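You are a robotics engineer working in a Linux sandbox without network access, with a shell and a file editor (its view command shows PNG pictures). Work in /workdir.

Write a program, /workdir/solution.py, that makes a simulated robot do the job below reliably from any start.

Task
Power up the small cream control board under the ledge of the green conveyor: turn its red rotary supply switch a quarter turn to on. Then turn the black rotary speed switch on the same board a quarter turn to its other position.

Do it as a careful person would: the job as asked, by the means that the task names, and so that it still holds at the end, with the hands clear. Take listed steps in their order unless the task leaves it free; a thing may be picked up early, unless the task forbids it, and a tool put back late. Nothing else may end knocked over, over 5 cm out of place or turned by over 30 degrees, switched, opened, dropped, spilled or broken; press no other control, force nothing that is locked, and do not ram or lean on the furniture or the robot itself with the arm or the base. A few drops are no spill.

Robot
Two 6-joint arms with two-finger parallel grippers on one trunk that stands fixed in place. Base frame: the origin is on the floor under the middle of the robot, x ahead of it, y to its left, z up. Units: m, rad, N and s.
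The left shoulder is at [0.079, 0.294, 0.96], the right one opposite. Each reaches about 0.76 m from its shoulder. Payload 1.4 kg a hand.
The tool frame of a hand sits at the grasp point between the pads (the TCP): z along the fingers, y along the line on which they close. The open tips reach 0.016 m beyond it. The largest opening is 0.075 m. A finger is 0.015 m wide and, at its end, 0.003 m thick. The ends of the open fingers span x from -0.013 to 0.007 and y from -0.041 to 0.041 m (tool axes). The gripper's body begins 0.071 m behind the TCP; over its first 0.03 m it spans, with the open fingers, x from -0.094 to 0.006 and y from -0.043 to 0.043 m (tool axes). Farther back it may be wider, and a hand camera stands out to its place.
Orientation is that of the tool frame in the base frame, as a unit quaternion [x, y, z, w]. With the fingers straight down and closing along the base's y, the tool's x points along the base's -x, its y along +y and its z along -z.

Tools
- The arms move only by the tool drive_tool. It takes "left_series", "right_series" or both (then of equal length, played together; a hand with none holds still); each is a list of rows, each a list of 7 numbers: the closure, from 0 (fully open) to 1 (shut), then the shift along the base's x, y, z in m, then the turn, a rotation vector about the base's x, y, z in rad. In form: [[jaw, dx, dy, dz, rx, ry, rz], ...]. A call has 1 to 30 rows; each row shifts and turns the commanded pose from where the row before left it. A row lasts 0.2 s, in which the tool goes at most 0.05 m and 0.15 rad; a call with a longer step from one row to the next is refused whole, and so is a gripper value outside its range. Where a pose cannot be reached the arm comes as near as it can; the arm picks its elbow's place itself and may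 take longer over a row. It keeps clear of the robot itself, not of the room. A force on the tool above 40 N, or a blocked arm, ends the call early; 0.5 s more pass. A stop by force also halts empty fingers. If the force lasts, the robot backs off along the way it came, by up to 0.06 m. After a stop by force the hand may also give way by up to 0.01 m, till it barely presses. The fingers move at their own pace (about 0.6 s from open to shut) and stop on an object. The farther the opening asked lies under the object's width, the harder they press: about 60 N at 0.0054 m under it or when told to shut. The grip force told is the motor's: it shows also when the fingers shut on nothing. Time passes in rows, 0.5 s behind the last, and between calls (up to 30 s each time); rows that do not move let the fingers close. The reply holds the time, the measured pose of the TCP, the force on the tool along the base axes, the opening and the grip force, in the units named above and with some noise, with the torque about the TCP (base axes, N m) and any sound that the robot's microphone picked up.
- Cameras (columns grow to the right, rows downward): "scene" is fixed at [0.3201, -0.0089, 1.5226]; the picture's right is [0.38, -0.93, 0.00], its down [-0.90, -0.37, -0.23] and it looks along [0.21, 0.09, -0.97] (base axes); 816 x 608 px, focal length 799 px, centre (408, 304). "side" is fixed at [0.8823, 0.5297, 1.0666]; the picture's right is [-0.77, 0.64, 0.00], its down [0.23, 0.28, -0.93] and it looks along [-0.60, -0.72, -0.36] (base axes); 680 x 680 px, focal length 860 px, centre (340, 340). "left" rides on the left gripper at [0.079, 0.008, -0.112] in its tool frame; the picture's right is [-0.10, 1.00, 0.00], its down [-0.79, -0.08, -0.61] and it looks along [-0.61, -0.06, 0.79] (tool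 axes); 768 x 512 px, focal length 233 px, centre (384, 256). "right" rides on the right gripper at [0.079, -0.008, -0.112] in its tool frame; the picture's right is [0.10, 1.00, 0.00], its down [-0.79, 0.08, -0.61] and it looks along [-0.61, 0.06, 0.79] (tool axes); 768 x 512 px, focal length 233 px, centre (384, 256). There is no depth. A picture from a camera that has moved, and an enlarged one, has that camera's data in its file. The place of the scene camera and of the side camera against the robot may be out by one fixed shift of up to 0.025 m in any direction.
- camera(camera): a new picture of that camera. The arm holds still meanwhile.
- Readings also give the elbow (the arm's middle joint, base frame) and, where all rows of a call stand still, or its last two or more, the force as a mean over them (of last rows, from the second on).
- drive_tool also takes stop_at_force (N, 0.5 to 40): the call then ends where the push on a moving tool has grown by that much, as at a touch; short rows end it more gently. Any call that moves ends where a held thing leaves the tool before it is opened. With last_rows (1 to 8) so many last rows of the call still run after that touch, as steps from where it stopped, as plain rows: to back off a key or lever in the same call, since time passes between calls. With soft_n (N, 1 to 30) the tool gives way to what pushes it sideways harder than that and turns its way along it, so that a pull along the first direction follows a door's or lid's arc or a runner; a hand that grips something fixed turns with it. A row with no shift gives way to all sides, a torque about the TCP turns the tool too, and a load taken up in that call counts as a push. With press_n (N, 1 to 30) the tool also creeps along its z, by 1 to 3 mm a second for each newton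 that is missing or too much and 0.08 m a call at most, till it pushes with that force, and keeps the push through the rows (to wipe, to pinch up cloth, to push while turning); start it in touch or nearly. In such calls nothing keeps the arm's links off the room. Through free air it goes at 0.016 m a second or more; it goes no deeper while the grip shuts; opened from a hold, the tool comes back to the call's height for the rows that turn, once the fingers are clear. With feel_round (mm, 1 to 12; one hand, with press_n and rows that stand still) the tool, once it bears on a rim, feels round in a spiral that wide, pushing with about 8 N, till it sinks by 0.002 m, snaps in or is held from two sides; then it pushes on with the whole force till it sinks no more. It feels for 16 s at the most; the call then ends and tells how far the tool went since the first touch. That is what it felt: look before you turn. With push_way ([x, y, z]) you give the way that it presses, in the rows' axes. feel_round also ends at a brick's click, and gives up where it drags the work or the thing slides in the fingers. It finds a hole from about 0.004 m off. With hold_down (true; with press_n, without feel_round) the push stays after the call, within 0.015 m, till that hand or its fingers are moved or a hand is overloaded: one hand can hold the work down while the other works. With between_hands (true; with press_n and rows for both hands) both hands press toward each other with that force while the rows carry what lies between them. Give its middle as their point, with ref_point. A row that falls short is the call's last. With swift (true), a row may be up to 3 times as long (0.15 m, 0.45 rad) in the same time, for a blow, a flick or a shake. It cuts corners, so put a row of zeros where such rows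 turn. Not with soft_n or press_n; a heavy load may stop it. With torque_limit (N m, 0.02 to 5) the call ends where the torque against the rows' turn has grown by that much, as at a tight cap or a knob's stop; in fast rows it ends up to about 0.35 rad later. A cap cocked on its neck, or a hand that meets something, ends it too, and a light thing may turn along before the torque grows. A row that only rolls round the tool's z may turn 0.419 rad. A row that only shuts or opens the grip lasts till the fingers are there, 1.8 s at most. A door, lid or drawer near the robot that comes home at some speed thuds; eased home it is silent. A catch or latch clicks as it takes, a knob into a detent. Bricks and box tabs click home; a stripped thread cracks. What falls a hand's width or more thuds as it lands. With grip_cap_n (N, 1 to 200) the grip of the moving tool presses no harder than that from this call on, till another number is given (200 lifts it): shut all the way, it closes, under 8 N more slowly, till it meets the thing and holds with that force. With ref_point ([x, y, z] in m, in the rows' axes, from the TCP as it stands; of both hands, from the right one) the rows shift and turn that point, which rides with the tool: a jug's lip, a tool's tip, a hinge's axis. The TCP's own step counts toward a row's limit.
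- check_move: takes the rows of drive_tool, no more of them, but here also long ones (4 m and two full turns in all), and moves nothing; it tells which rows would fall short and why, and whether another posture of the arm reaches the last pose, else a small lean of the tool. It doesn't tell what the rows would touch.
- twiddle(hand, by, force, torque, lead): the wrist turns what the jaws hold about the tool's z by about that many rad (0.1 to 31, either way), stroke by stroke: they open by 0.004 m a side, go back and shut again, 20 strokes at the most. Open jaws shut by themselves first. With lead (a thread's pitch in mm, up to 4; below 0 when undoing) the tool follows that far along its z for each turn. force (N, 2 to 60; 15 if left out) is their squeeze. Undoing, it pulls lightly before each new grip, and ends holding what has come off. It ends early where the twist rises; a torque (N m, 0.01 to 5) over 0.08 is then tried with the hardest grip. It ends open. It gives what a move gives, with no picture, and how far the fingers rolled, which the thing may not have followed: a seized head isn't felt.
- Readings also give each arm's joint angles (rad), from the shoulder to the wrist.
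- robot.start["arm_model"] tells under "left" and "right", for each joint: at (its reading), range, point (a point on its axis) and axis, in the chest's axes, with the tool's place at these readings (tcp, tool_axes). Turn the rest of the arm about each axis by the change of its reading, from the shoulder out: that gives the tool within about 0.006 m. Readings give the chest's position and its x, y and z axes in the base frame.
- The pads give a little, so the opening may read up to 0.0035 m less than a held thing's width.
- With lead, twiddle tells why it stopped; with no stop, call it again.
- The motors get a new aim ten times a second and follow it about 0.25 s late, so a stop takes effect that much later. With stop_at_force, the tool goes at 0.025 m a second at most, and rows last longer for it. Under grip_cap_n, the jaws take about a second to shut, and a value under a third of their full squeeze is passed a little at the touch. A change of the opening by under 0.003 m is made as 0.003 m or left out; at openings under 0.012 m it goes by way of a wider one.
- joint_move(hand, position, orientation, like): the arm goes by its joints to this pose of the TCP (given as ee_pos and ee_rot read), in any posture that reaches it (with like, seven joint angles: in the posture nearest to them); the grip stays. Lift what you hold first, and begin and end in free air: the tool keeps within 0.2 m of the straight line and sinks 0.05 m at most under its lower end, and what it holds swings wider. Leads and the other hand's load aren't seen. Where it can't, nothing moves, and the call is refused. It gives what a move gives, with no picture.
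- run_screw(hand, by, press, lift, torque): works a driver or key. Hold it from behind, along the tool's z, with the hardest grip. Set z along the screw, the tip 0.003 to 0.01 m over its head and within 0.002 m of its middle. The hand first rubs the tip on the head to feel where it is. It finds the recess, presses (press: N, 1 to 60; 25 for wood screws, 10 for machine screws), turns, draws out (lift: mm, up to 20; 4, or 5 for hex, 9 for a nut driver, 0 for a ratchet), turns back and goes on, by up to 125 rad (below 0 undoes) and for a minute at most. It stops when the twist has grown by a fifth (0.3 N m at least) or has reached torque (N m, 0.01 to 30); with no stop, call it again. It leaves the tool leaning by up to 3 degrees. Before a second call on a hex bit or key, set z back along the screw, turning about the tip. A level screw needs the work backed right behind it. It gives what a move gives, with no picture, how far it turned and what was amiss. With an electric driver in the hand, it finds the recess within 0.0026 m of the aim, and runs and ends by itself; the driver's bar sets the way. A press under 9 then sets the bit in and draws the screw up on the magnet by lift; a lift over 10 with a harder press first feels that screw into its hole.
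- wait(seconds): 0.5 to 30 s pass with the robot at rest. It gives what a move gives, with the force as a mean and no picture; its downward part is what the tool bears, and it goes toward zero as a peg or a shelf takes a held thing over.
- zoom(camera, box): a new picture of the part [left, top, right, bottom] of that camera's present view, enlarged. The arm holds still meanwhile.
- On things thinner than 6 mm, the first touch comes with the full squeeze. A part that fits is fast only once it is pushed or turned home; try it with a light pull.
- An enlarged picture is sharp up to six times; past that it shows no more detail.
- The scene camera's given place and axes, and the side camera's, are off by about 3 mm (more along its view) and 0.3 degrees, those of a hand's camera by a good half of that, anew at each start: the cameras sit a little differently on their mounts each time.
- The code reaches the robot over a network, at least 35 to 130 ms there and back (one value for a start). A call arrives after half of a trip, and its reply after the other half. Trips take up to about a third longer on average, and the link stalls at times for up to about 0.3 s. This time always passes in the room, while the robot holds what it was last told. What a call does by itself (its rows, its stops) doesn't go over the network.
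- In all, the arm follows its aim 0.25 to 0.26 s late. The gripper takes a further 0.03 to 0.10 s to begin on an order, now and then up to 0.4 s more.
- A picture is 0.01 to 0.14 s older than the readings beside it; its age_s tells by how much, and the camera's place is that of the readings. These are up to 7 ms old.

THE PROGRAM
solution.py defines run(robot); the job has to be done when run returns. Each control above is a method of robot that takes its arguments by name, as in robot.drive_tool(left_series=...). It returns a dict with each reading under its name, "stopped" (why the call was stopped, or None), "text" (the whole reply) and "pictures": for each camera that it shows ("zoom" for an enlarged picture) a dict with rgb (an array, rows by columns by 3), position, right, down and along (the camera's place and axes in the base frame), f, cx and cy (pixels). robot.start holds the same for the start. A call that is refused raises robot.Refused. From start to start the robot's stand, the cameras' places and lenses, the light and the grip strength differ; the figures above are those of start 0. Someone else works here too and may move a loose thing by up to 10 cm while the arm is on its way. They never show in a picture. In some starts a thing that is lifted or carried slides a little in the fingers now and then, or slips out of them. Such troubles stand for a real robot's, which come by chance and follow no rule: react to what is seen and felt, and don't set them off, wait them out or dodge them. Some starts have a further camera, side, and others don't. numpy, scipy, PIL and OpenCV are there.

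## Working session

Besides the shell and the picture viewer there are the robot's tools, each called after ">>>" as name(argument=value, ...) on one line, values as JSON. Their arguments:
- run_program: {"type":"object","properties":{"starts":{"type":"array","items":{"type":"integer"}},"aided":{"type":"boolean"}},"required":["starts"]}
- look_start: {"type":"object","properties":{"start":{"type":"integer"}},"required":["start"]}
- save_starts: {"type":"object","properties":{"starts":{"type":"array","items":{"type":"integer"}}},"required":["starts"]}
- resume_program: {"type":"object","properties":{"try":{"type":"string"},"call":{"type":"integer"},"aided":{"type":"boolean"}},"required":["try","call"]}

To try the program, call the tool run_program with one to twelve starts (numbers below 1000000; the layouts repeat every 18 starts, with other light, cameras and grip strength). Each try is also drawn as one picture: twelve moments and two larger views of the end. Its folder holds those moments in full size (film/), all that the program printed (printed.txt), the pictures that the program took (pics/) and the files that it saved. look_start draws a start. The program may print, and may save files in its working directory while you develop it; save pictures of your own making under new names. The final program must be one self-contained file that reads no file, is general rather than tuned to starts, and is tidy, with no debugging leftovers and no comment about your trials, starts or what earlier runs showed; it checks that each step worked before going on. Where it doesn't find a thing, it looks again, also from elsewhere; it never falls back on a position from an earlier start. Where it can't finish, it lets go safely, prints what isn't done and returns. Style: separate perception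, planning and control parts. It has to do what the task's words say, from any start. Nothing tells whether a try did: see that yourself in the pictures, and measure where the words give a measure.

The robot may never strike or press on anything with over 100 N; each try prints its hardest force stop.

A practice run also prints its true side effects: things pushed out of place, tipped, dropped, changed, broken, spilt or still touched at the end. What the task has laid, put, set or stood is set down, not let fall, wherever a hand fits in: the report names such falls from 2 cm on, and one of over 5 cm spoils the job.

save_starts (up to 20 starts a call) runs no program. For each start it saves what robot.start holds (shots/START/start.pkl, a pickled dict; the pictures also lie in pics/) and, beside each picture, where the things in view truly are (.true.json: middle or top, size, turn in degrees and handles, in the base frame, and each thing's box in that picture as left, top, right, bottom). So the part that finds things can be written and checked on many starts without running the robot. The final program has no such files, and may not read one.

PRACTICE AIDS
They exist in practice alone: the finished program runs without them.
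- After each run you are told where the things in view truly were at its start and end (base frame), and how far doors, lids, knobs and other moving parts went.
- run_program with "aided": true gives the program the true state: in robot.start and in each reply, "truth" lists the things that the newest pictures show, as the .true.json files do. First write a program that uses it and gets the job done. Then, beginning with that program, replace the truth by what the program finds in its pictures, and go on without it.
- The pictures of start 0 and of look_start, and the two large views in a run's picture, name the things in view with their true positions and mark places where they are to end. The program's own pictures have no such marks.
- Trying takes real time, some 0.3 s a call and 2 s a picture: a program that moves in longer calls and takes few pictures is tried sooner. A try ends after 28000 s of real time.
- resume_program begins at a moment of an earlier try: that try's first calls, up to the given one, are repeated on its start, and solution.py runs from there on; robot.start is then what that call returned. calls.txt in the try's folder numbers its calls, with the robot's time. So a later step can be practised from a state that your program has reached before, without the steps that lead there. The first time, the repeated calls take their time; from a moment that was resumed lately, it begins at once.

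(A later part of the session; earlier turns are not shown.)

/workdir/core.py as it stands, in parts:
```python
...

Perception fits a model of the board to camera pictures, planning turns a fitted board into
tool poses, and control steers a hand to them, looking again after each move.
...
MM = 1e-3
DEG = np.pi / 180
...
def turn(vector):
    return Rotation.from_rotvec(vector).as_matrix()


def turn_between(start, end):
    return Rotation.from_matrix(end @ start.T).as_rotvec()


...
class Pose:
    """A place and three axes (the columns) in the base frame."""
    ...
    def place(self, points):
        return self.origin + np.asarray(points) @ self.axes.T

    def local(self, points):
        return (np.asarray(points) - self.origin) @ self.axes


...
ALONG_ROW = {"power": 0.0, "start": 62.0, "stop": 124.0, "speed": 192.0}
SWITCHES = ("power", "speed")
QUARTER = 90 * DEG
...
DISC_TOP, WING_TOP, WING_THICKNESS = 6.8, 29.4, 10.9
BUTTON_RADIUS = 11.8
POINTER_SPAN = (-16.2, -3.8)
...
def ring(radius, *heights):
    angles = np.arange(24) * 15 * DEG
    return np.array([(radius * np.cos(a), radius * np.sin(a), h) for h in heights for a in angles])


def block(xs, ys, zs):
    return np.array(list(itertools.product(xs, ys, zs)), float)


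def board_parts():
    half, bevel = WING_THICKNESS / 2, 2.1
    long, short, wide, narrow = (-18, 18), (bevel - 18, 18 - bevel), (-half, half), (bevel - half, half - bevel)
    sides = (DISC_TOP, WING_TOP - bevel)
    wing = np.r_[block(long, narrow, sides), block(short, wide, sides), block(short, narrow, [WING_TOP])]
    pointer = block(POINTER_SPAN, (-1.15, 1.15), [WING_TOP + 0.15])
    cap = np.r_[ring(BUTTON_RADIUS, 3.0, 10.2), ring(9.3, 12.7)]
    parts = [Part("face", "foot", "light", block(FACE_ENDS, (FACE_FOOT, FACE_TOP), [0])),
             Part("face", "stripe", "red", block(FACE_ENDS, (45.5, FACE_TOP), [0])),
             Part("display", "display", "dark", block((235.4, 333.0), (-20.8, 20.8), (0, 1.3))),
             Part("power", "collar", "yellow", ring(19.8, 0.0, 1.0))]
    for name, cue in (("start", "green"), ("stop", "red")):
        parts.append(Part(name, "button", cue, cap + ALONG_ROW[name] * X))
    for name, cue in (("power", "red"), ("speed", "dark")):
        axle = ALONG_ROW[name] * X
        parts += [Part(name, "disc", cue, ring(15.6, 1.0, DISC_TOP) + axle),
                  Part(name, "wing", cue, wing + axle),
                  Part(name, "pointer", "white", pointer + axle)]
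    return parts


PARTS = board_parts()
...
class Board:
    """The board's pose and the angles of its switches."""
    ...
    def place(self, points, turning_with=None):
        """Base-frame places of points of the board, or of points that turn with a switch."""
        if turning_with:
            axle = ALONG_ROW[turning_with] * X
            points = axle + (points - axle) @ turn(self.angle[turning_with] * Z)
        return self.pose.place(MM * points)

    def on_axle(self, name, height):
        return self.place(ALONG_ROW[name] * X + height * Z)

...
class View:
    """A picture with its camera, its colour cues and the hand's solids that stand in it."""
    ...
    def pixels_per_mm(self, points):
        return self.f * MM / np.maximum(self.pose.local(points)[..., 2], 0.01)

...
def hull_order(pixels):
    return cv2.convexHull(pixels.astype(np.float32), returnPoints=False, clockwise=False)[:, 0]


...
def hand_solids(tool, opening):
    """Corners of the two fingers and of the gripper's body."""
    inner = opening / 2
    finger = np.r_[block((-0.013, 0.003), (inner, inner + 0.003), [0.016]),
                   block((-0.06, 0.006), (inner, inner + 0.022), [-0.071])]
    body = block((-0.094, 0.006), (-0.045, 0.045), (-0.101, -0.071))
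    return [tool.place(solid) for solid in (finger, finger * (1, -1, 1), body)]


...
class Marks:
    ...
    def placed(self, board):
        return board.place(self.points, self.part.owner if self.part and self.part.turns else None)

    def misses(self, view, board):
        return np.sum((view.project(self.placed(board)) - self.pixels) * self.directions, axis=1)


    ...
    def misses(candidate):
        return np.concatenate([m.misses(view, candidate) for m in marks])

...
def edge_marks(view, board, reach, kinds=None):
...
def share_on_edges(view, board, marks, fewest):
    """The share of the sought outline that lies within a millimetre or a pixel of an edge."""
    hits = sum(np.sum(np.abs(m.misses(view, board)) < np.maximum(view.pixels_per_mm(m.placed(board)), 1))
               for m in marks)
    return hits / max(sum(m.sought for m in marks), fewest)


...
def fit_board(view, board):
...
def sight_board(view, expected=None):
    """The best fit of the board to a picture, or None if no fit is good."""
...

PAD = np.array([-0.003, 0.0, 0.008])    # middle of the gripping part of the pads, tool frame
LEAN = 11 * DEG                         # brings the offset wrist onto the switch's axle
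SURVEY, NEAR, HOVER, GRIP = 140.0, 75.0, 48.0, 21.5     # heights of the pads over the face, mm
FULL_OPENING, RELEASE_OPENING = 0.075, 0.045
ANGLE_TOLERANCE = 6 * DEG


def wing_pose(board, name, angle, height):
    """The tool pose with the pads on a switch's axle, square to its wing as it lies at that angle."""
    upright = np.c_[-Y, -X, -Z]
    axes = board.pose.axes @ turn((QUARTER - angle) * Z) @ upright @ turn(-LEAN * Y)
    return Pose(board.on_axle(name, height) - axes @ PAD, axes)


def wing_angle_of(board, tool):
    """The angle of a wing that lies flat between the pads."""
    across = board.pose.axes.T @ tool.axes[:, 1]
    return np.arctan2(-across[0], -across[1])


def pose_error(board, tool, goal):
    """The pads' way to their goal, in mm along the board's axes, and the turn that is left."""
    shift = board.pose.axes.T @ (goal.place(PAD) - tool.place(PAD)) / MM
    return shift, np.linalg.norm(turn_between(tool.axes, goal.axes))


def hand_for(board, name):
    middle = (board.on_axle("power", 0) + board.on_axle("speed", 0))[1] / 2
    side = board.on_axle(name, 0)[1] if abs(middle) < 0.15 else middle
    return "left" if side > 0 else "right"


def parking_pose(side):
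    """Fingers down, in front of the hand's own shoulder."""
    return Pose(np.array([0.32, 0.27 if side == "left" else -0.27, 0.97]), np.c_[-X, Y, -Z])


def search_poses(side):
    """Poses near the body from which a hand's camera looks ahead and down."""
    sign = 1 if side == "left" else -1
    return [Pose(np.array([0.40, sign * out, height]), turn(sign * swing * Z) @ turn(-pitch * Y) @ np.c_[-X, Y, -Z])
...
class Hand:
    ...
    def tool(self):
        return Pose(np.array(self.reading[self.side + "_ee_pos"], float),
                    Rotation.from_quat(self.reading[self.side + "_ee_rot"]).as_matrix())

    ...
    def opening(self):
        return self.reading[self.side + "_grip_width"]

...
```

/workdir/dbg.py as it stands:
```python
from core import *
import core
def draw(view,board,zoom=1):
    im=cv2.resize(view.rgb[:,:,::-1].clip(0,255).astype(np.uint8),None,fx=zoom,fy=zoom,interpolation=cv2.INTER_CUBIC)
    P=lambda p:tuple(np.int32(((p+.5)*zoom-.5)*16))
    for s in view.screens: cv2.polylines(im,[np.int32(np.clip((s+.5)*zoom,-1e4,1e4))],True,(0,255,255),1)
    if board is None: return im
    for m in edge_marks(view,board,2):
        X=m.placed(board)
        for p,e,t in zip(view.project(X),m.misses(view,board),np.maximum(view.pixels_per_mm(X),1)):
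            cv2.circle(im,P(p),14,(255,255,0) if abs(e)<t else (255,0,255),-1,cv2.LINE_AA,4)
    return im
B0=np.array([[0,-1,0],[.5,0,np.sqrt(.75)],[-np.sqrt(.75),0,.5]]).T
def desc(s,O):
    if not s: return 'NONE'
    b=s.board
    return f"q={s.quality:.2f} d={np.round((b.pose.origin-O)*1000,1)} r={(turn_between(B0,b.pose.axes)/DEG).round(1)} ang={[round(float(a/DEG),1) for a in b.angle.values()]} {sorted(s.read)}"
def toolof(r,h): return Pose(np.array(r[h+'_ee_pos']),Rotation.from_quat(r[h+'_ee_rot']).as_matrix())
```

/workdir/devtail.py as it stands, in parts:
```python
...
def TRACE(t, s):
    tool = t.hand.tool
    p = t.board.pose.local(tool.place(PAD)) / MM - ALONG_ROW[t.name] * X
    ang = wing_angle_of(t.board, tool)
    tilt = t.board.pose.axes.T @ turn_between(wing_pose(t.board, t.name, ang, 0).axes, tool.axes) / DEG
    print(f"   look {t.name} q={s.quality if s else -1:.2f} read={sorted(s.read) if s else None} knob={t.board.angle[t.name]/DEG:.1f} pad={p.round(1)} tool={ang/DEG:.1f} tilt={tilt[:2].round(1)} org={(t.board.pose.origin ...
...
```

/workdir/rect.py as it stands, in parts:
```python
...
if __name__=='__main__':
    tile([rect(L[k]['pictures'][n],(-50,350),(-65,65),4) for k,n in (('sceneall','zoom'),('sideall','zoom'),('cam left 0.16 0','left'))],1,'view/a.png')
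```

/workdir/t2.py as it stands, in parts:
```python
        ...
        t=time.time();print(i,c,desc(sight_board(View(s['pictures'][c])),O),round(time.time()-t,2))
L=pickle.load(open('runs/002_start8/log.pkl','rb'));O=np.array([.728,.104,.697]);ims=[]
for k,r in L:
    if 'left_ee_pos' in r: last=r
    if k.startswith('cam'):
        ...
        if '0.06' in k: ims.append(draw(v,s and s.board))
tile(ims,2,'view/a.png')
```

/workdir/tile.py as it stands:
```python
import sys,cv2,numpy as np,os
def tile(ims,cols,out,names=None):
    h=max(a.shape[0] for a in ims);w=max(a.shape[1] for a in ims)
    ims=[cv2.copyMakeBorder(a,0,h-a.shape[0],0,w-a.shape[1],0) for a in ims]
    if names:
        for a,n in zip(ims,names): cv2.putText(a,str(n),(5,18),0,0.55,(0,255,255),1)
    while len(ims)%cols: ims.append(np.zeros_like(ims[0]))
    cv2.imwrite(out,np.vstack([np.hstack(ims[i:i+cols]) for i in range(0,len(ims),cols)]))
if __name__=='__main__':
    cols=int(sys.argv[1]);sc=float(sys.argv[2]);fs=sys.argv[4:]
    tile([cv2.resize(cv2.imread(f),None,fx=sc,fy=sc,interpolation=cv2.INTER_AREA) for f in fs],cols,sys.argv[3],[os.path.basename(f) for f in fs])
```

```bash
cd /workdir; cut -c1-190 runs/003_start1/printed.txt | head -48
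```

```text
1 t=1.2 left n=3 jaw=0.00 d=[-39.2  26.5   9.3] w=0.5 F=[3.3, -2.3, 1.2] T=[-0.02, -0.01, 0.03] w=0.075 g=0.0 stop=None []
2 t=3.0 right n=6 jaw=0.00 d=[  12.7 -141.4   -8.8] w=0.4 F=[4.3, -0.1, 1.0] T=[-0.03, -0.02, -0.05] w=0.075 g=0.1 stop=None []
4 t=6.6 left n=13 jaw=0.00 d=[ 265.5 -127.3 -184.7] w=70.9 F=[-3.0, 1.6, 3.7] T=[-0.03, 0.06, -0.03] w=0.075 g=0.1 stop=None []
   look power q=0.88 read=['power', 'speed'] knob=-0.7 pad=[  7.6   9.1 158. ] tool=93.1 tilt=[-1.3  2. ] org=[726.8 143.3 703.9]
6 t=10.5 left n=15 jaw=0.00 d=[ 70.6  -1.  -44.3] w=93.8 F=[-6.3, 1.9, 3.9] T=[0.02, -0.08, -0.06] w=0.075 g=0.0 stop=None []
   look power q=0.99 read=['power'] knob=-0.4 pad=[12.9  1.8 74.7] tool=0.3 tilt=[-0.3 -1. ] org=[727.5 153.9 705.5]
8 t=11.8 left n=2 jaw=0.00 d=[ 22.7  11.8 -15.1] w=1.4 F=[-5.1, 1.6, 2.3] T=[0.03, -0.04, 0.0] w=0.075 g=0.0 stop=None []
   look power q=0.98 read=['power'] knob=0.2 pad=[ 0.  -0.5 47.7] tool=-0.8 tilt=[0.1 0.2] org=[727.3 155.2 706.4]
10 t=14.1 left n=7 jaw=0.00 d=[ 23.4  -0.7 -11.8] w=0.3 F=[-9.2, 1.6, 5.1] T=[-0.01, -0.1, 0.03] w=0.075 g=0.0 stop=None []
   look power q=0.98 read=['power'] knob=-0.8 pad=[ 2.5  1.6 21.3] tool=-1.2 tilt=[0.5 0.1] org=[726.7 156.6 705.5]
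12 t=15.4 left n=2 jaw=0.00 d=[-0.9  2.4 -1.5] w=0.7 F=[-2.3, 0.0, 2.2] T=[-0.03, -0.06, 0.04] w=0.075 g=0.1 stop=None []
   look power q=1.00 read=['power'] knob=-0.2 pad=[-0.2 -1.3 20.2] tool=-0.9 tilt=[-0.5 -0.2] org=[726.5 156.7 706.4]
14 t=17.5 left n=4 jaw=1.00 d=[0. 0. 0.] w=0.0 F=[-4.1, 1.3, 1.6] T=[0.2, -0.51, 0.14] w=0.0109 g=59.9 stop=None []
   look power q=0.98 read=[] knob=-1.5 pad=[ 0.1 -0.5 20.3] tool=-0.4 tilt=[-0.2 -0.4] org=[726.6 156.6 706.1]
16 t=19.3 left n=5 jaw=1.00 d=[0. 0. 0.] w=15.0 F=[-4.4, 0.2, 2.0] T=[-0.21, -0.55, -0.08] w=0.0109 g=60.5 stop=None []
   look power q=0.98 read=[] knob=11.5 pad=[-0.1 -0.5 20.3] tool=12.9 tilt=[-0.3 -0.2] org=[726.5 155.8 705.9]
18 t=21.2 left n=5 jaw=1.00 d=[0. 0. 0.] w=15.0 F=[-4.5, 0.9, 2.6] T=[-0.29, -0.47, -0.29] w=0.0109 g=59.4 stop=None []
   look power q=0.99 read=['power'] knob=28.5 pad=[-0.1 -0.6 20.3] tool=28.4 tilt=[-1.  -0.5] org=[726.6 155.1 705.8]
20 t=23.1 left n=5 jaw=1.00 d=[0. 0. 0.] w=15.0 F=[-7.1, 1.9, 3.7] T=[-0.2, -0.39, -0.17] w=0.0109 g=60.5 stop=None []
   look power q=0.95 read=[] knob=17.7 pad=[ 0.1 -0.1 20.2] tool=43.2 tilt=[-0.8 -0.4] org=[725.7 154.9 705.1]
22 t=25.1 left n=5 jaw=1.00 d=[0. 0. 0.] w=15.0 F=[-5.9, 1.2, 3.2] T=[-0.25, -0.31, -0.17] w=0.0109 g=59.6 stop=None []
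   look power q=0.95 read=[] knob=28.4 pad=[ 0.2 -0.2 20.1] tool=57.8 tilt=[-0.9 -0.1] org=[725.4 154.2 704.6]
24 t=27.0 left n=5 jaw=1.00 d=[0. 0. 0.] w=15.0 F=[-4.0, 1.7, 3.7] T=[-0.21, 0.17, -0.19] w=0.0109 g=59.7 stop=None []
   look power q=0.95 read=['power'] knob=73.3 pad=[-0.1 -0.6 21.1] tool=73.2 tilt=[-0.6  0.2] org=[725.7 153.2 703.8]
26 t=28.9 left n=5 jaw=1.00 d=[0. 0. 0.] w=15.0 F=[-6.0, 1.6, 4.7] T=[-0.16, 0.22, -0.26] w=0.0109 g=59.9 stop=None ['heard: click']
   look power q=0.94 read=['power', 'speed'] knob=89.5 pad=[-0.2 -0.9 20.4] tool=88.6 tilt=[-0.3  0.3] org=[725.  153.  703.4]
28 t=30.9 left n=4 jaw=0.40 d=[0. 0. 0.] w=0.0 F=[-4.3, 2.0, 4.3] T=[-0.04, 0.09, -0.1] w=0.0449 g=0.0 stop=None []
29 t=32.7 left n=6 jaw=0.40 d=[-48.2   2.3  26. ] w=0.0 F=[4.5, -0.5, -4.3] T=[-0.02, 0.09, -0.07] w=0.0449 g=0.1 stop=None []
30 t=34.3 left n=4 jaw=0.00 d=[0. 0. 0.] w=0.0 F=[2.2, -0.2, -3.4] T=[-0.04, 0.04, -0.02] w=0.075 g=0.0 stop=None []
31 t=35.7 left n=4 jaw=0.00 d=[-53.3  -6.2  47.5] w=2.4 F=[3.5, -0.7, -2.8] T=[-0.03, 0.08, 0.04] w=0.075 g=0.1 stop=None []
   look power q=0.90 read=['power', 'speed'] knob=89.5 pad=[ -7.1   1.1 139.8] tool=90.0 tilt=[0.4 0.5] org=[726.3 144.6 706.2]
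33 t=39.2 left n=13 jaw=0.00 d=[-275.8  111.6  196.9] w=72.8 F=[0.4, -1.0, -1.0] T=[0.04, -0.02, 0.01] w=0.075 g=0.1 stop=None []
34 t=42.9 right n=15 jaw=0.00 d=[ 266.8  219.8 -183.7] w=71.6 F=[-3.0, -2.8, 1.9] T=[0.04, 0.07, 0.07] w=0.075 g=0.0 stop=None []
   look speed q=0.88 read=['power', 'speed'] knob=-0.2 pad=[  9.5  22.3 170.4] tool=94.6 tilt=[ 2.8 -0.8] org=[714.9 147.8 662.2]
36 t=46.8 right n=15 jaw=0.00 d=[ 70.4   3.5 -66.5] w=94.8 F=[-3.6, -1.1, 3.5] T=[-0.06, 0.07, -0.08] w=0.075 g=0.1 stop=None []
   look speed q=0.86 read=['power', 'speed'] knob=-1.3 pad=[-4.8 -9.3 78.1] tool=-0.5 tilt=[ 0.  -0.1] org=[723.7 147.7 677.5]
38 t=48.3 right n=3 jaw=0.00 d=[30.6 -3.5 -8. ] w=0.3 F=[-10.2, -4.8, 5.6] T=[0.02, -0.09, 0.0] w=0.075 g=0.1 stop=None []
   look speed q=0.86 read=['power', 'speed'] knob=-1.5 pad=[-1.1  1.1 48.1] tool=-0.3 tilt=[ 0.4 -0.3] org=[723.9 146.6 678.9]
40 t=50.7 right n=7 jaw=0.00 d=[ 22.   -0.7 -15.1] w=0.5 F=[-8.8, -3.4, 3.4] T=[0.0, -0.06, -0.04] w=0.075 g=0.1 stop=None []
   look speed q=0.82 read=['speed'] knob=-0.4 pad=[ 0.  -0.9 21.6] tool=-0.5 tilt=[-0.4 -0.3] org=[724.1 147.5 680.2]
42 t=53.0 right n=4 jaw=1.00 d=[0. 0. 0.] w=0.0 F=[-4.4, -1.0, 2.7] T=[0.25, -0.46, 0.12] w=0.0109 g=59.9 stop=None []
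   look speed q=0.87 read=['speed'] knob=-2.3 pad=[-0.4 -1.4 20.8] tool=-0.4 tilt=[-0.2 -0.1] org=[724.2 147.2 680.7]
44 t=55.0 right n=5 jaw=1.00 d=[0. 0. 0.] w=15.0 F=[1.6, 0.9, -0.4] T=[-0.08, -0.53, 0.12] w=0.0109 g=59.9 stop=None []
   look speed q=0.78 read=['speed'] knob=14.9 pad=[-0.4 -0.7 20.9] tool=13.2 tilt=[-1.  -0.1] org=[724.3 146.2 679.2]
46 t=56.9 right n=5 jaw=1.00 d=[0. 0. 0.] w=15.0 F=[0.7, 2.5, -0.2] T=[-0.03, -0.48, 0.21] w=0.0109 g=60.2 stop=None []
   look speed q=-1.00 read=None knob=14.9 pad=[-0.2 -1.9 20.8] tool=28.2 tilt=[-1.  -0.2] org=[724.3 146.2 679.2]
48 t=58.8 right n=5 jaw=1.00 d=[0. 0. 0.] w=15.0 F=[2.6, 2.6, 0.5] T=[-0.25, -0.18, -0.04] w=0.0109 g=60.0 stop=None []
   look speed q=0.80 read=['power', 'speed'] knob=42.3 pad=[-1.3 -1.1 20.7] tool=43.0 tilt=[-0.4  0.2] org=[723.9 145.  676.4]
```

View /workdir/runs/003_start1/film.png

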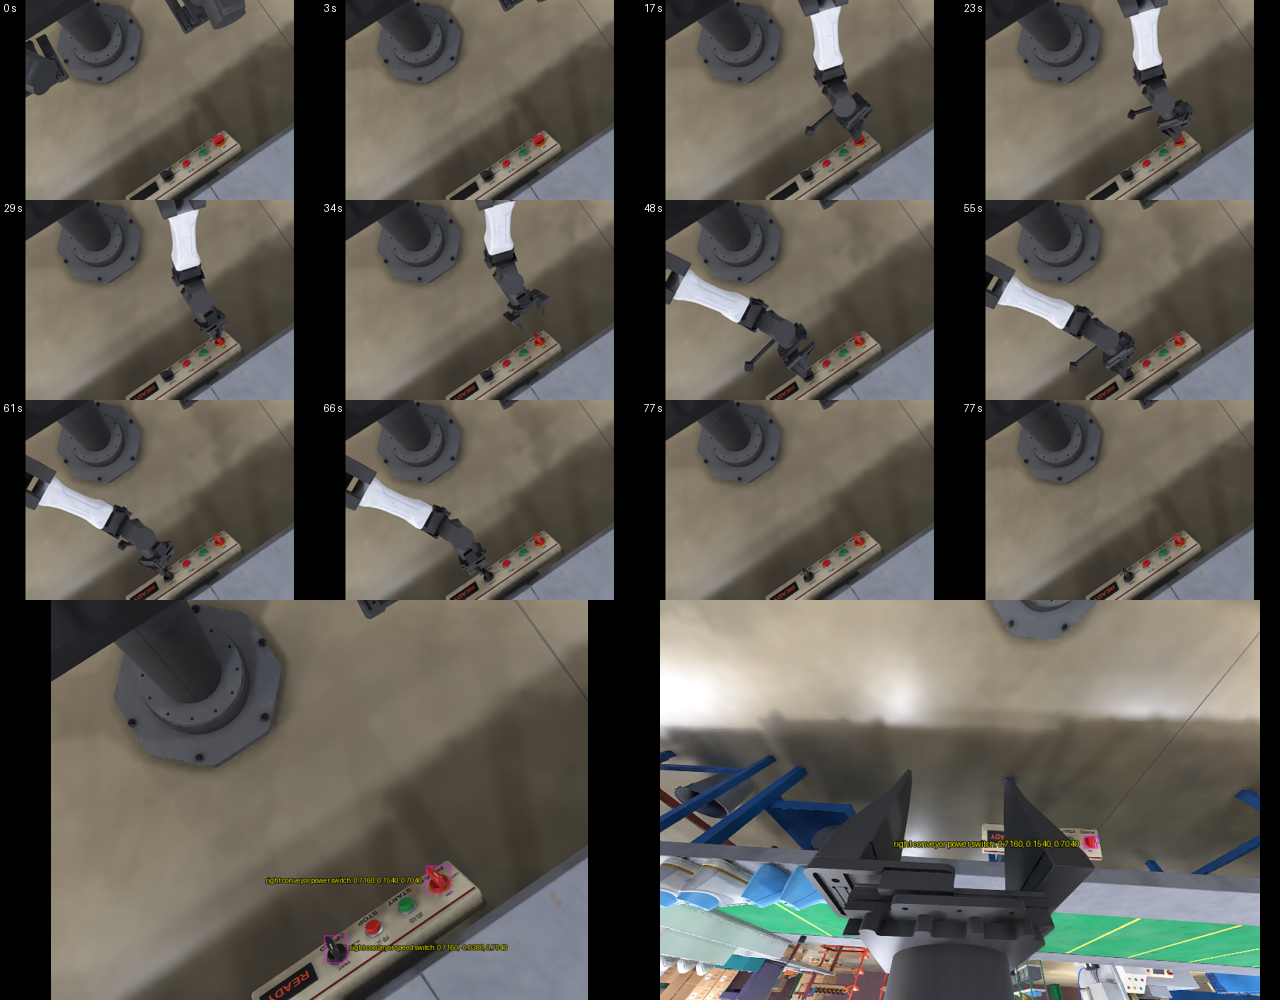

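```bash
cd /workdir; cat > replay.py <<'E'
import pickle,sys,glob,json
from dbg import *
from tile import tile
def looks(run):
    L=pickle.load(open(run+'/log.pkl','rb'));out=[]
    for n,(name,kw,r) in enumerate(L):
        if 'left_ee_pos' in r: last=r
        if name=='camera':
            h=kw['camera']
            out.append((n,h,View(r['pictures'][h],hand_solids(toolof(last,h),last[h+'_grip_width']) if h in('left','right') else ()),last))
    return out
def track(run):
    scene=None;cur={}
    for n,h,v,last in looks(run):
        s=sight_board(v,cur.get(h,scene))
        if h in('scene','side') and s and scene is None: scene=s.board
        elif s: cur[h]=s.board
        yield n,h,v,s,(s.board if s else cur.get(h)),last
if __name__=='__main__':
    want=[int(a) for a in sys.argv[2:]];ims=[];names=[]
    for n,h,v,s,b,last in track(sys.argv[1]):
        if n in want:
            print(n,h,desc(s,0))
            if not s: s=fit_board(v,b);b=s.board;print('   ',desc(s,0))
            print('    ',[(m.part.owner,m.part.kind,m.sought,round(float(share_on_edges(v,b,[m],1)),2)) for m in edge_marks(v,b,2)])
            ims.append(draw(v,b,2)[120:680,380:1180]);names.append(n)
    tile(ims,2,'view/a.png',names)
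E
python3 replay.py runs/003_start1 21 35 39 45 47 62
```

```text
21 left q=0.95 d=[725.7 154.9 705.1] r=[-4.1 -2.2  0.4] ang=[17.7, -0.1] []
     [('face', 'foot', 28, 1.0), ('face', 'stripe', 36, 1.0), ('power', 'collar', 33, 1.0), ('start', 'button', 50, 0.98), ('stop', 'button', 50, 1.0), ('power', 'disc', 23, 1.0), ('power', 'wing', 5, 0.4), ('power', 'pointer', 9, 0.44)]
35 right q=0.88 d=[714.9 147.8 662.2] r=[-4.2  2.8  2.9] ang=[87.9, -0.2] ['power', 'speed']
     [('face', 'foot', 75, 1.0), ('face', 'stripe', 75, 1.0), ('display', 'display', 56, 0.98), ('power', 'collar', 29, 1.0), ('start', 'button', 50, 0.84), ('stop', 'button', 50, 0.76), ('power', 'disc', 20, 1.0), ('power', 'wing', 36, 0.92), ('power', 'pointer', 29, 0.9), ('speed', 'disc', 22, 0.95), ('speed', 'wing', 29, 0.69), ('speed', 'pointer', 29, 1.0)]
39 right q=0.86 d=[723.9 146.6 678.9] r=[-3.2  2.3  3.3] ang=[84.8, -1.5] ['power', 'speed']
     [('face', 'foot', 66, 0.67), ('face', 'stripe', 65, 1.0), ('display', 'display', 31, 1.0), ('power', 'collar', 28, 1.0), ('start', 'button', 50, 0.8), ('stop', 'button', 50, 0.8), ('power', 'disc', 23, 0.91), ('power', 'wing', 36, 0.78), ('power', 'pointer', 29, 0.79), ('speed', 'disc', 36, 0.92), ('speed', 'wing', 19, 0.95), ('speed', 'pointer', 29, 0.97)]
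45 right q=0.78 d=[724.3 146.2 679.2] r=[-3.1  1.4  3.3] ang=[86.9, 14.9] ['speed']
     [('face', 'foot', 42, 0.88), ('face', 'stripe', 35, 0.91), ('display', 'display', 33, 1.0), ('stop', 'button', 17, 0.76), ('speed', 'disc', 29, 0.69), ('speed', 'wing', 2, 1.0), ('speed', 'pointer', 29, 0.86)]
47 right NONE
    q=0.50 d=[724.6 145.4 677.4] r=[-3.2  1.7  3.1] ang=[86.9, 28.3] ['speed']
     [('face', 'foot', 64, 1.0), ('face', 'stripe', 38, 0.97), ('display', 'display', 35, 1.0), ('power', 'collar', 11, 0.0), ('start', 'button', 3, 0.0), ('stop', 'button', 6, 0.0), ('power', 'disc', 6, 0.0), ('power', 'wing', 8, 0.0), ('speed', 'disc', 31, 0.65), ('speed', 'wing', 2, 1.0), ('speed', 'pointer', 29, 0.9)]
62 right q=0.87 d=[716.2 148.9 666.3] r=[-3.9  2.7  2.9] ang=[87.9, 89.7] ['power', 'speed']
     [('face', 'foot', 75, 1.0), ('face', 'stripe', 75, 1.0), ('display', 'display', 56, 0.98), ('power', 'collar', 30, 1.0), ('start', 'button', 50, 0.82), ('stop', 'button', 50, 0.76), ('power', 'disc', 21, 0.95), ('power', 'wing', 36, 0.89), ('power', 'pointer', 29, 0.97), ('speed', 'disc', 36, 1.0), ('speed', 'wing', 17, 0.41), ('speed', 'pointer', 29, 0.93)]
```

View /workdir/view/a.png

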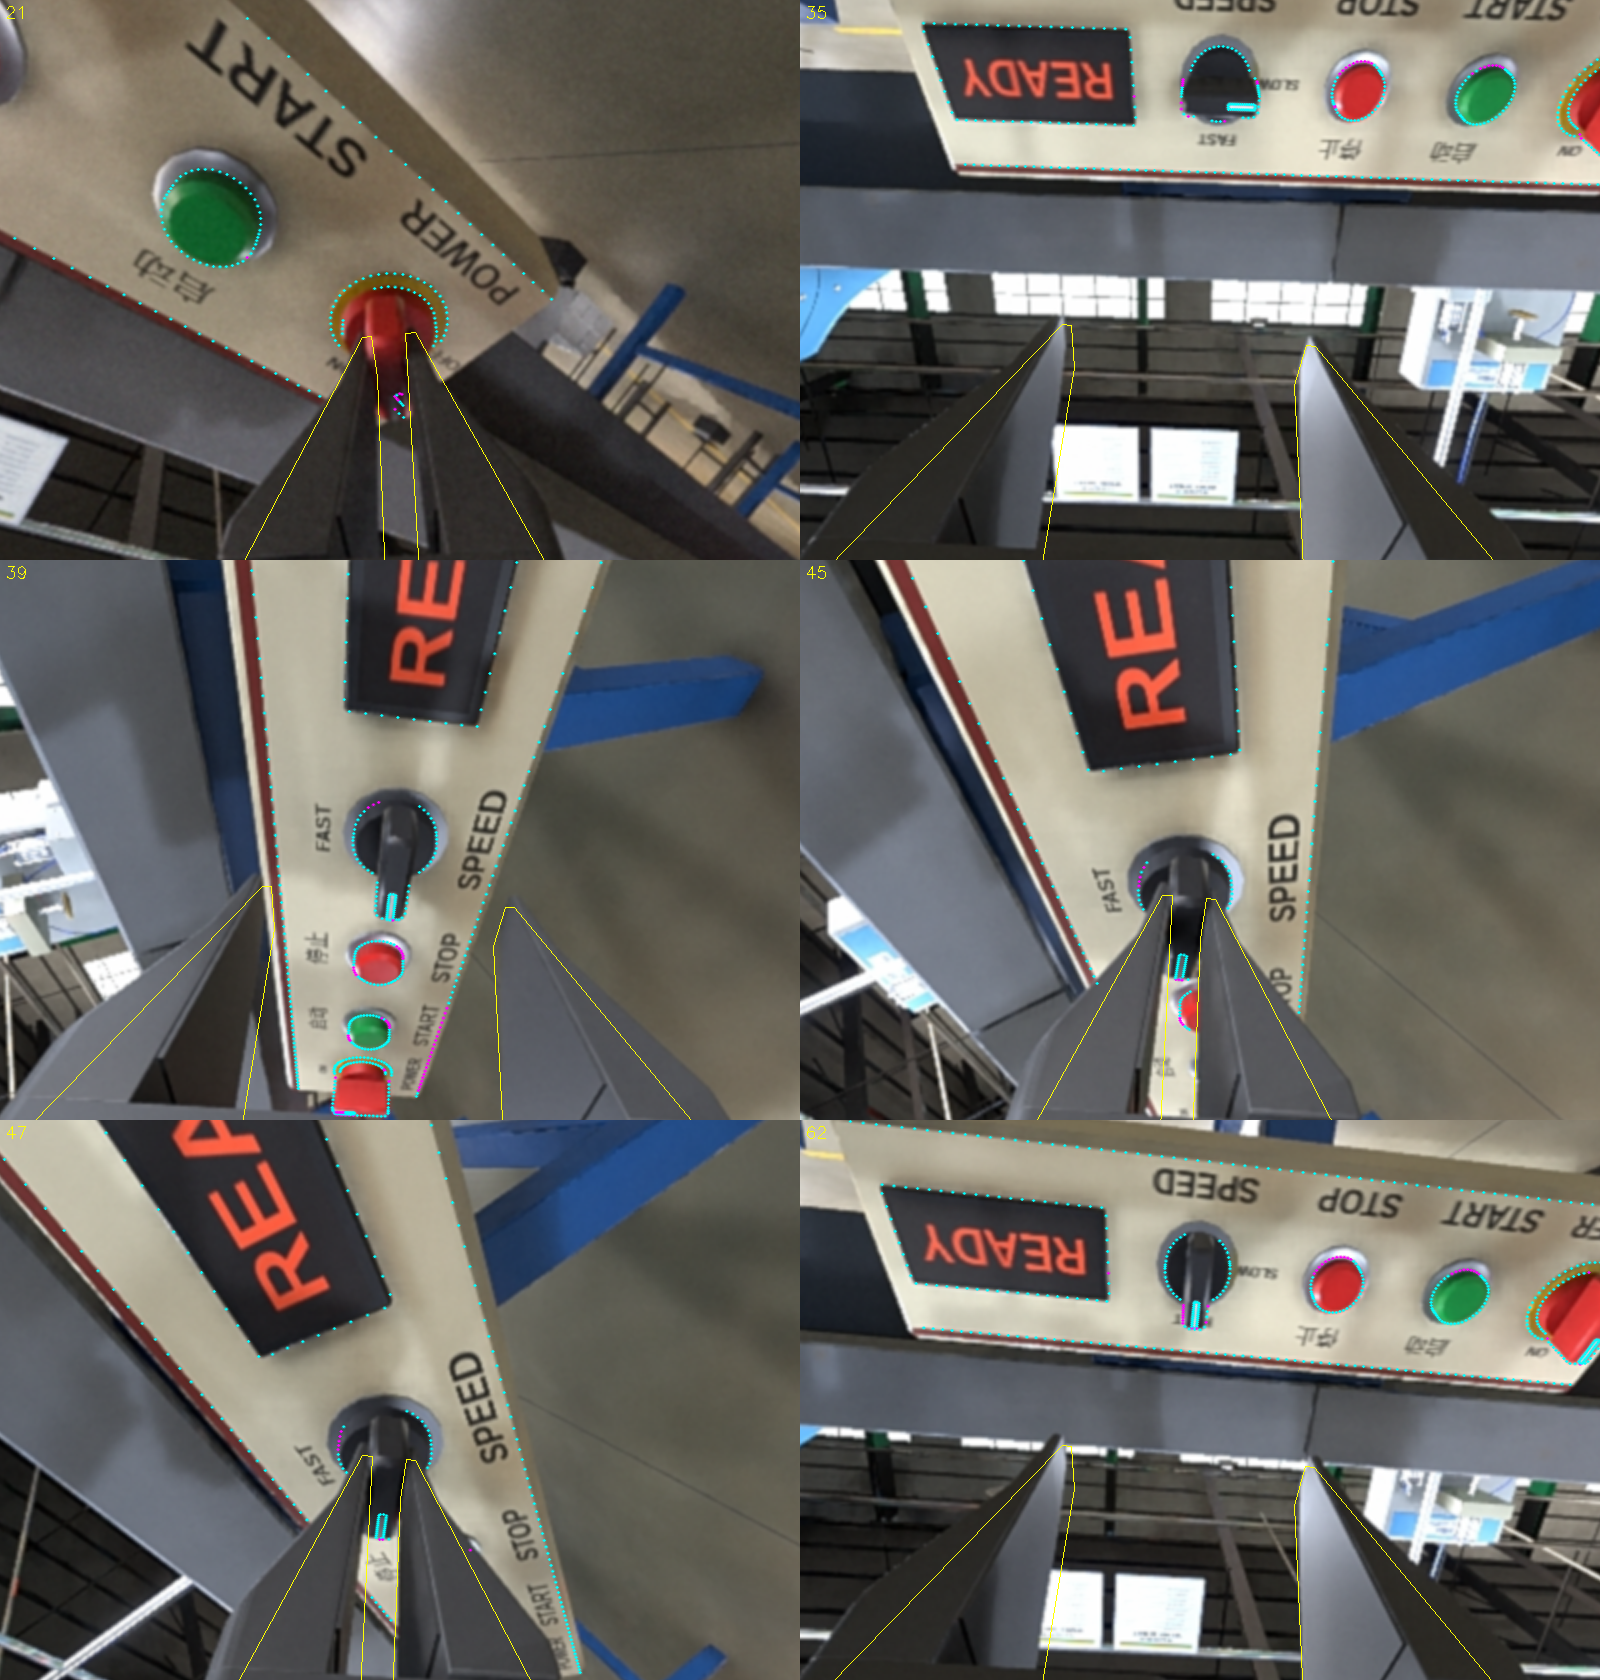

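```bash
cd /workdir; cat > t3.py <<'E'
from replay import *
import core
data=[(v,b) for n,h,v,s,b,last in track('runs/003_start1') if s]
L=pickle.load(open('runs/002_start8/log.pkl','rb'))
for k,r in L:
    if 'left_ee_pos' in r: last=r
    if k.startswith(('cam','zoom','sideall','sceneall')):
        h=k.split()[1] if ' ' in k else None
        v=View(list(r['pictures'].values())[0],hand_solids(toolof(last,h),.075) if h else ())
        s=sight_board(v,Board(Pose(np.array([.728,.104,.697]),B0)))
        if s:data.append((v,s.board))
for base in (3,4,5,6):
  for rad in (11.6,11.8):
    for p in PARTS:
        if p.kind=='button': p.corners=np.r_[ring(rad,base,10.2),ring(9.3,12.7)]+ALONG_ROW[p.owner]*X
    e=np.concatenate([m.misses(v,b)/np.maximum(1,v.pixels_per_mm(m.placed(b))) for v,b in data for m in edge_marks(v,b,2,('button',))])
    print(base,rad,len(e),e.mean().round(3),np.abs(e).mean().round(3),(abs(e)<1).mean().round(3))
E
python3 t3.py
cat > t4.py <<'E'
from replay import *
import core
def hs(tool,opening):
    inner=opening/2
    finger=np.r_[block((-0.012,0.007),(inner,inner+0.004),[0.016]),block((-0.06,0.008),(inner,inner+0.027),(-0.071,-0.06))]
    body=block((-0.094,0.012),(-0.05,0.05),(-0.101,-0.068))
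    return [tool.place(s) for s in (finger,finger*(1,-1,1),body)]
ims=[]
for n,h,v,last in looks('runs/003_start1'):
    if n in(9,21,39,47):
        v.screens=[p[hull_order(p)] for p in map(v.project,hs(toolof(last,h),last[h+'_grip_width']))]
        ims.append(draw(v,None,2)[380:900,370:1170])
tile(ims,2,'view/a.png')
E
python3 t4.py
```

```text
3 11.6 3608 0.213 0.374 0.912
3 11.8 3606 0.374 0.422 0.896
4 11.6 3606 0.053 0.377 0.933
4 11.8 3603 0.217 0.374 0.92
5 11.6 3601 -0.093 0.467 0.86
5 11.8 3599 0.066 0.451 0.877
6 11.6 3594 -0.206 0.552 0.787
6 11.8 3595 -0.059 0.538 0.801
```

View /workdir/view/a.png

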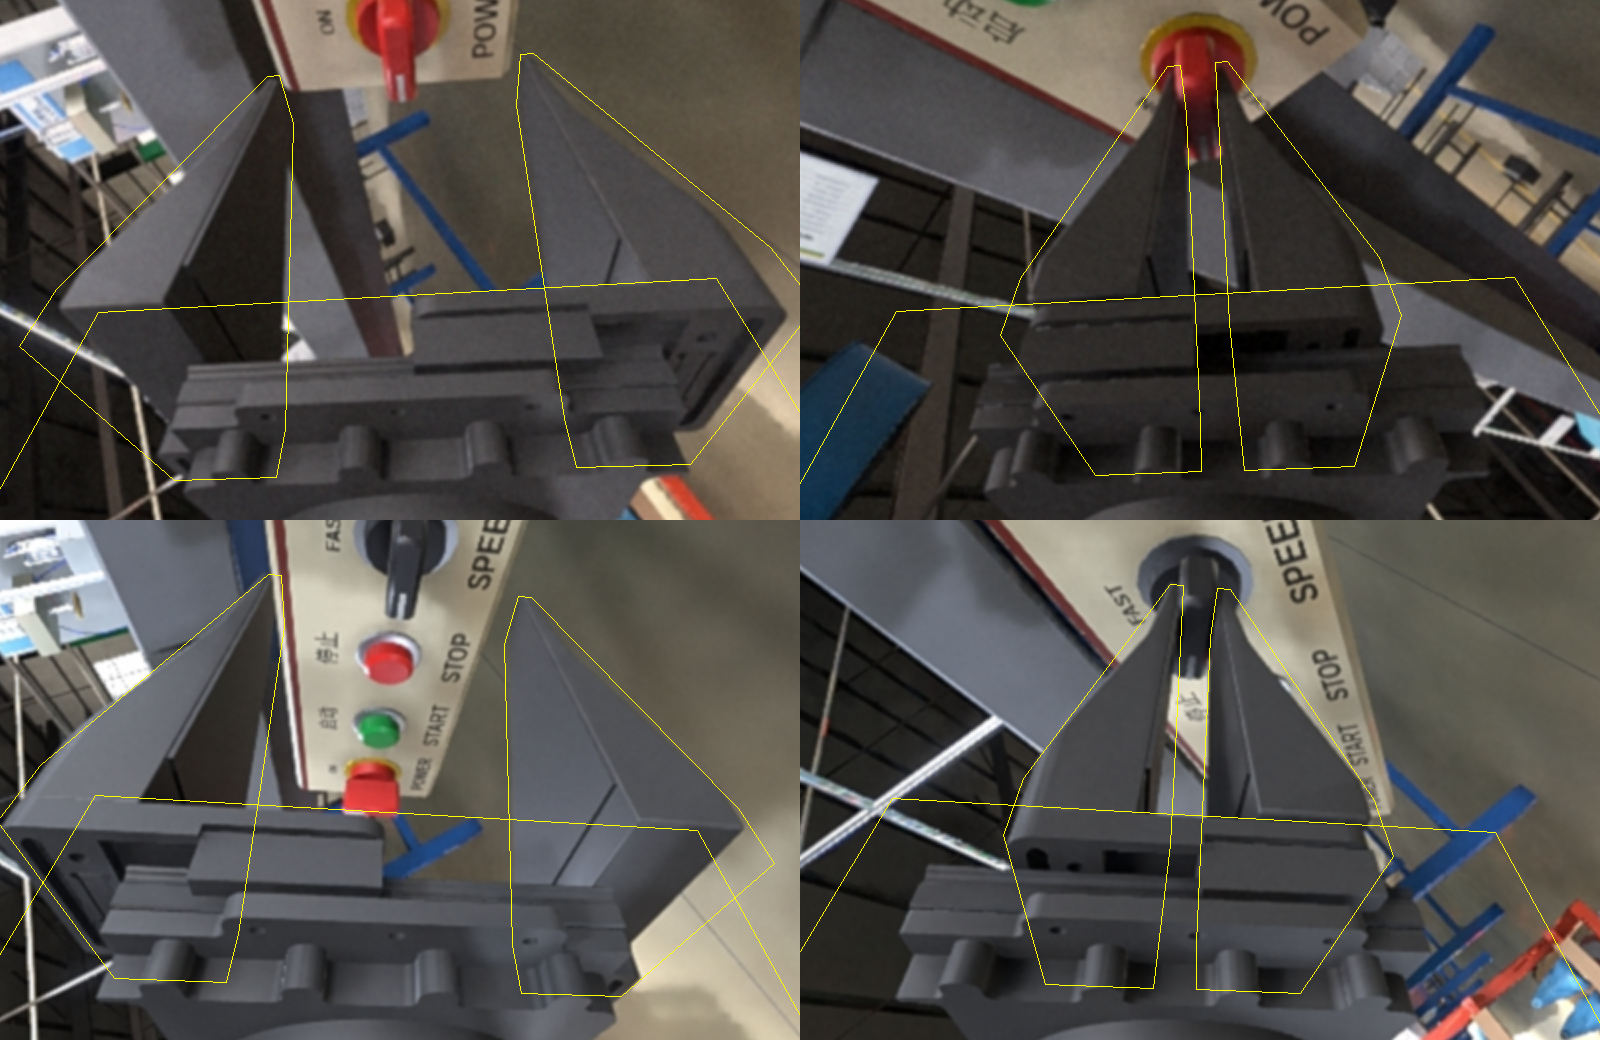

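```bash
cd /workdir; python3 - <<'E'
s=open('core.py').read()
s=s.replace("BUTTON_RADIUS = 11.8","BUTTON_RADIUS = 11.6").replace("ring(BUTTON_RADIUS, 3.0, 10.2)","ring(BUTTON_RADIUS, 3.8, 10.2)")
s=s.replace("""    finger = np.r_[block((-0.013, 0.003), (inner, inner + 0.003), [0.016]),
                   block((-0.06, 0.006), (inner, inner + 0.022), [-0.071])]
    body = block((-0.094, 0.006), (-0.045, 0.045), (-0.101, -0.071))
""","""    finger = np.r_[block((-0.012, 0.007), (inner, inner + 0.004), [0.016]),
                   block((-0.06, 0.008), (inner, inner + 0.027), (-0.071, -0.06))]
    body = block((-0.094, 0.012), (-0.05, 0.05), (-0.101, -0.068))
""")
a=s.index("PAD = np.array")
s=s[:a]+'''PAD = np.array([-0.003, 0.0, 0.008])    # middle of the gripping part of the pads, tool frame
LEAN = 11 * DEG                         # brings the offset wrist onto the switch's axle
FINGERS_DOWN = np.c_[-X, Y, -Z]
SURVEY, NEAR, HOVER, GRIP = 140.0, 75.0, 48.0, 21.5     # heights of the pads over the face, mm
SURVEY_PLACES = ((QUARTER, SURVEY), (0.6 * QUARTER, 0.85 * SURVEY), (0.2 * QUARTER, SURVEY))
FULL_OPENING, WORK_OPENING = 0.075, 0.056


def wing_pose(board, name, angle, height):
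    """The tool pose with the pads on a switch's axle, square to its wing as it lies at that angle."""
    square_to_upright_wing = np.c_[-Y, -X, -Z]
    axes = board.pose.axes @ turn((QUARTER - angle) * Z) @ square_to_upright_wing @ turn(-LEAN * Y)
    return Pose(board.on_axle(name, height) - axes @ PAD, axes)


def held_angle(board, tool):
    """The angle of a wing that lies flat between the pads."""
    across = board.pose.axes.T @ tool.axes[:, 1]
    return np.arctan2(-across[0], -across[1])


def is_near(board, tool, goal, sideways, height, degrees):
    """Whether the pads are within so many mm of the goal, along and off the face, and turned like it."""
    shift = board.pose.axes.T @ (goal.place(PAD) - tool.place(PAD)) / MM
    spin = np.linalg.norm(turn_between(tool.axes, goal.axes))
    return np.linalg.norm(shift[:2]) < sideways and abs(shift[2]) < height and spin < degrees * DEG


def goal_angle(name, angle):
    """The supply switch goes to ON, the speed switch to the position that it is not in."""
    return QUARTER if name == "power" or angle < QUARTER / 2 else 0.0


def hand_for(board, name):
    """The hand at the switch's end of the board, unless the switch lies well over on the other side."""
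    reach_across = 0.03 if name == "power" else -0.03
    return "left" if board.on_axle(name, 0)[1] + reach_across > 0 else "right"


def parking_pose(side):
    """Fingers down, in front of the hand's own shoulder."""
    return Pose(np.array([0.32, 0.27 if side == "left" else -0.27, 0.97]), FINGERS_DOWN)


def search_poses(side):
    """Poses near the body from which a hand's camera looks ahead, under the ledge."""
    sign = 1 if side == "left" else -1
    return [Pose(np.array([0.48, sign * out, height]), turn(-pitch * Y) @ FINGERS_DOWN)
            for out, height, pitch in ((0.12, 0.84, 55 * DEG), (0.30, 0.80, 65 * DEG))]


def still_rows(opening, count):
    return [[1 - opening / FULL_OPENING] + [0.0] * 6] * count


def even_rows(opening, shift, spin, stride=0.03, swing=0.12):
    """Equal rows that add up to a shift and a turn, then one that lets the arm settle."""
    count = int(np.ceil(max(np.linalg.norm(shift) / stride, np.linalg.norm(spin) / swing, 1)))
    settle = still_rows(opening, 1)
    return [settle[0][:1] + (np.r_[shift, spin] / count).tolist()] * count + settle


# ----------------------------------------------------------------------------------------------
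# Control
# ----------------------------------------------------------------------------------------------

ATTEMPTS = 4
ANGLE_TOLERANCE = 4 * DEG
TOUCH_FORCE = 25.0      # N, above what the joints' friction shows
TORQUE_LIMIT = 1.0      # N m


class Failure(Exception):
    """A step did not work."""


class Hand:
    """One arm with its gripper and camera."""

    def __init__(self, robot, side):
        self.robot, self.side = robot, side
        self.reading = robot.start
        self.asked_opening = WORK_OPENING

    @property
    def tool(self):
        return Pose(np.array(self.reading[self.side + "_ee_pos"], float),
                    Rotation.from_quat(self.reading[self.side + "_ee_rot"]).as_matrix())

    @property
    def opening(self):
        return self.reading[self.side + "_grip_width"]

    def drive(self, rows, **options):
        """Plays the rows and returns why they were stopped, if they were."""
        for first in range(0, len(rows), 30):
            self.reading = self.robot.drive_tool(**{self.side + "_series": rows[first:first + 30]}, **options)
            if self.reading["stopped"]:
                break
        return self.reading["stopped"]

    def move_to(self, goal, stride=0.03, **options):
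        tool = self.tool
        shift, spin = goal.origin - tool.origin, turn_between(tool.axes, goal.axes)
        return self.drive(even_rows(self.asked_opening, shift, spin, stride), **options)

    def travel_to(self, goal):
        """A move through free air, where any stop is a failure."""
        stopped = self.move_to(goal)
        if stopped:
            raise Failure(f"the {self.side} arm was stopped on its way ({stopped})")

    def turn_about(self, point, spin):
        rows = even_rows(self.asked_opening, np.zeros(3), spin, swing=0.08)
        return self.drive(rows, ref_point=(point - self.tool.origin).tolist(), torque_limit=TORQUE_LIMIT)

    def set_opening(self, opening):
        """Shuts or opens the fingers and waits until they have come to rest."""
        self.asked_opening = opening
        for _ in range(3):
            self.drive(still_rows(opening, 4))
            if abs(self.opening - opening) < 0.005 or (opening == 0 and self.opening < 0.02):
                break

    def park(self):
        self.travel_to(parking_pose(self.side))

    def view(self):
        picture = self.robot.camera(camera=self.side)["pictures"][self.side]
        return View(picture, hand_solids(self.tool, self.opening))


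class SwitchTurner:
    """Works one switch with one hand.

    The arm's readings are off by an amount that changes with its posture, so the board is kept
    as this hand's camera last saw it: poses planned from that carry the same error.
    """

    def __init__(self, hand, name, board):
        self.hand, self.name, self.board = hand, name, board
        self.angle = None
        self.goal = QUARTER if name == "power" else None

    @property
    def done(self):
        return None not in (self.angle, self.goal) and abs(self.angle - self.goal) < ANGLE_TOLERANCE

    def look(self):
        sighting = sight_board(self.hand.view(), self.board)
        if sighting:
            self.board = sighting.board
        TRACE(self, sighting)
        return sighting

    def pose_at(self, height):
        return wing_pose(self.board, self.name, self.angle, height)

    def is_at(self, height, *tolerances):
        return is_near(self.board, self.hand.tool, self.pose_at(height), *tolerances)

    def survey(self):
        """Reads the switch's angle from a distance, from other places too if need be."""
        self.angle = None
        for roll, height in SURVEY_PLACES:
            self.hand.travel_to(wing_pose(self.board, self.name, roll, height))
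            sighting = self.look()
            if sighting and self.name in sighting.read:
                self.angle = self.board.angle[self.name]
                return
        raise Failure(f"the {self.name} switch could not be made out")

    def line_up(self):
        """Brings the open fingers just over the wing, correcting by what the camera sees."""
        for height in (NEAR,) + (HOVER,) * 5:
            if self.hand.move_to(self.pose_at(height)) or not (self.look() or self.look()):
                return False
            if self.is_at(HOVER, 3, 6, 2.5):
                return True
        return self.is_at(HOVER, 6, 8, 5)

    def straddle(self):
        """Lowers the open fingers to both sides of the wing."""
        for _ in range(5):
            touched = self.hand.move_to(self.pose_at(GRIP), stride=0.005, stop_at_force=TOUCH_FORCE)
            self.look()
            if touched or self.is_at(GRIP, 2, 2, 2):
                break
        return self.is_at(GRIP, 4, 4, 4)

    def grip(self):
        """Shuts the fingers and tells whether the wing lies flat between them."""
        self.hand.set_opening(0.0)
        return abs(self.hand.opening - WING_THICKNESS * MM) < 0.005

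    def twist(self):
        """Turns the wing most of the way, then by what the camera shows to be left."""
        if self.goal is None:
            self.goal = goal_angle(self.name, self.angle)
        way = np.sign(self.goal - self.angle)
        for short_by in (10 * DEG, 0.0, 0.0, 0.0):
            step = way * (self.goal - held_angle(self.board, self.hand.tool)) - short_by
            if step < 0.8 * DEG:
                continue
            if self.hand.turn_about(self.board.on_axle(self.name, GRIP), -way * step * self.board.normal):
                return
            self.board.angle[self.name] = held_angle(self.board, self.hand.tool)
            self.look()

    def let_go(self):
        """Opens the fingers and draws them straight off the board."""
        self.hand.set_opening(WORK_OPENING)
        tool = self.hand.tool
        lift = max(NEAR * MM - self.board.pose.local(tool.place(PAD))[2], 0.0)
        self.hand.move_to(Pose(tool.origin + lift * self.board.normal, tool.axes), stride=0.012)

    def work(self):
        """Turns the switch until it is seen to stay in its position with the hand off it."""
        self.survey()
        for _ in range(ATTEMPTS):
            if self.done:
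                break
            try:
                if self.line_up() and self.straddle() and self.grip():
                    self.twist()
            finally:
                self.let_go()
            self.survey()
        if not self.done:
            raise Failure(f"the {self.name} switch did not get to its position")
        self.hand.park()


def fixed_views(robot):
    for name in ("scene", "side"):
        if name in robot.start["pictures"]:
            yield View(robot.camera(camera=name)["pictures"][name])


def search_views(hands):
    for hand in hands:
        for pose in search_poses(hand.side):
            hand.travel_to(pose)
            yield hand.view()
        hand.park()


def find_board(robot, hands):
    """Looks for the board with the fixed cameras, then with the hands' cameras from several poses."""
    for view in itertools.chain(fixed_views(robot), search_views(hands)):
        sighting = sight_board(view)
        if sighting:
            for hand in hands:
                if np.linalg.norm(hand.tool.origin - parking_pose(hand.side).origin) > 0.05:
                    hand.park()
            return sighting.board
    raise Failure("the control board was not found")


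def seem_out_of_position(robot, board, turners):
    """The turners whose switches a fixed camera shows well away from their goals."""
    for view in fixed_views(robot):
        sighting = sight_board(view, board)
        if sighting:
            return [turner for turner in turners if turner.name in sighting.read
                    and abs(sighting.board.angle[turner.name] - turner.goal) > 3 * ANGLE_TOLERANCE]
    return []


def withdraw(robot, hands):
    for hand in hands:
        try:
            hand.set_opening(WORK_OPENING)
            hand.park()
        except (Failure, robot.Refused) as problem:
            print(f"The {hand.side} hand could not be parked: {problem}.")


def run(robot):
    hands = {side: Hand(robot, side) for side in ("left", "right")}
    turners = []
    try:
        for hand in hands.values():
            hand.park()
        board = find_board(robot, hands.values())
        turners = [SwitchTurner(hands[hand_for(board, name)], name, board) for name in SWITCHES]
        for turner in turners:
            turner.work()
        for turner in seem_out_of_position(robot, board, turners):
            turner.work()
        print("Done: the supply switch is on and the speed switch is in its other position.")
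    except (Failure, robot.Refused) as problem:
        withdraw(robot, hands.values())
        finished = [turner.name for turner in turners if turner.done]
        missing = [f"turning the {name} switch" for name in SWITCHES if name not in finished]
        print(f"Stopped, because {problem}. Not done: {', '.join(missing) or 'the final check'}.")
'''
open('core.py','w').write(s)
E
sed -i 's/wing_angle_of/held_angle/' devtail.py; cat core.py devtail.py > solution.py; python3 -c "import solution"
```

```text
(no output)
```

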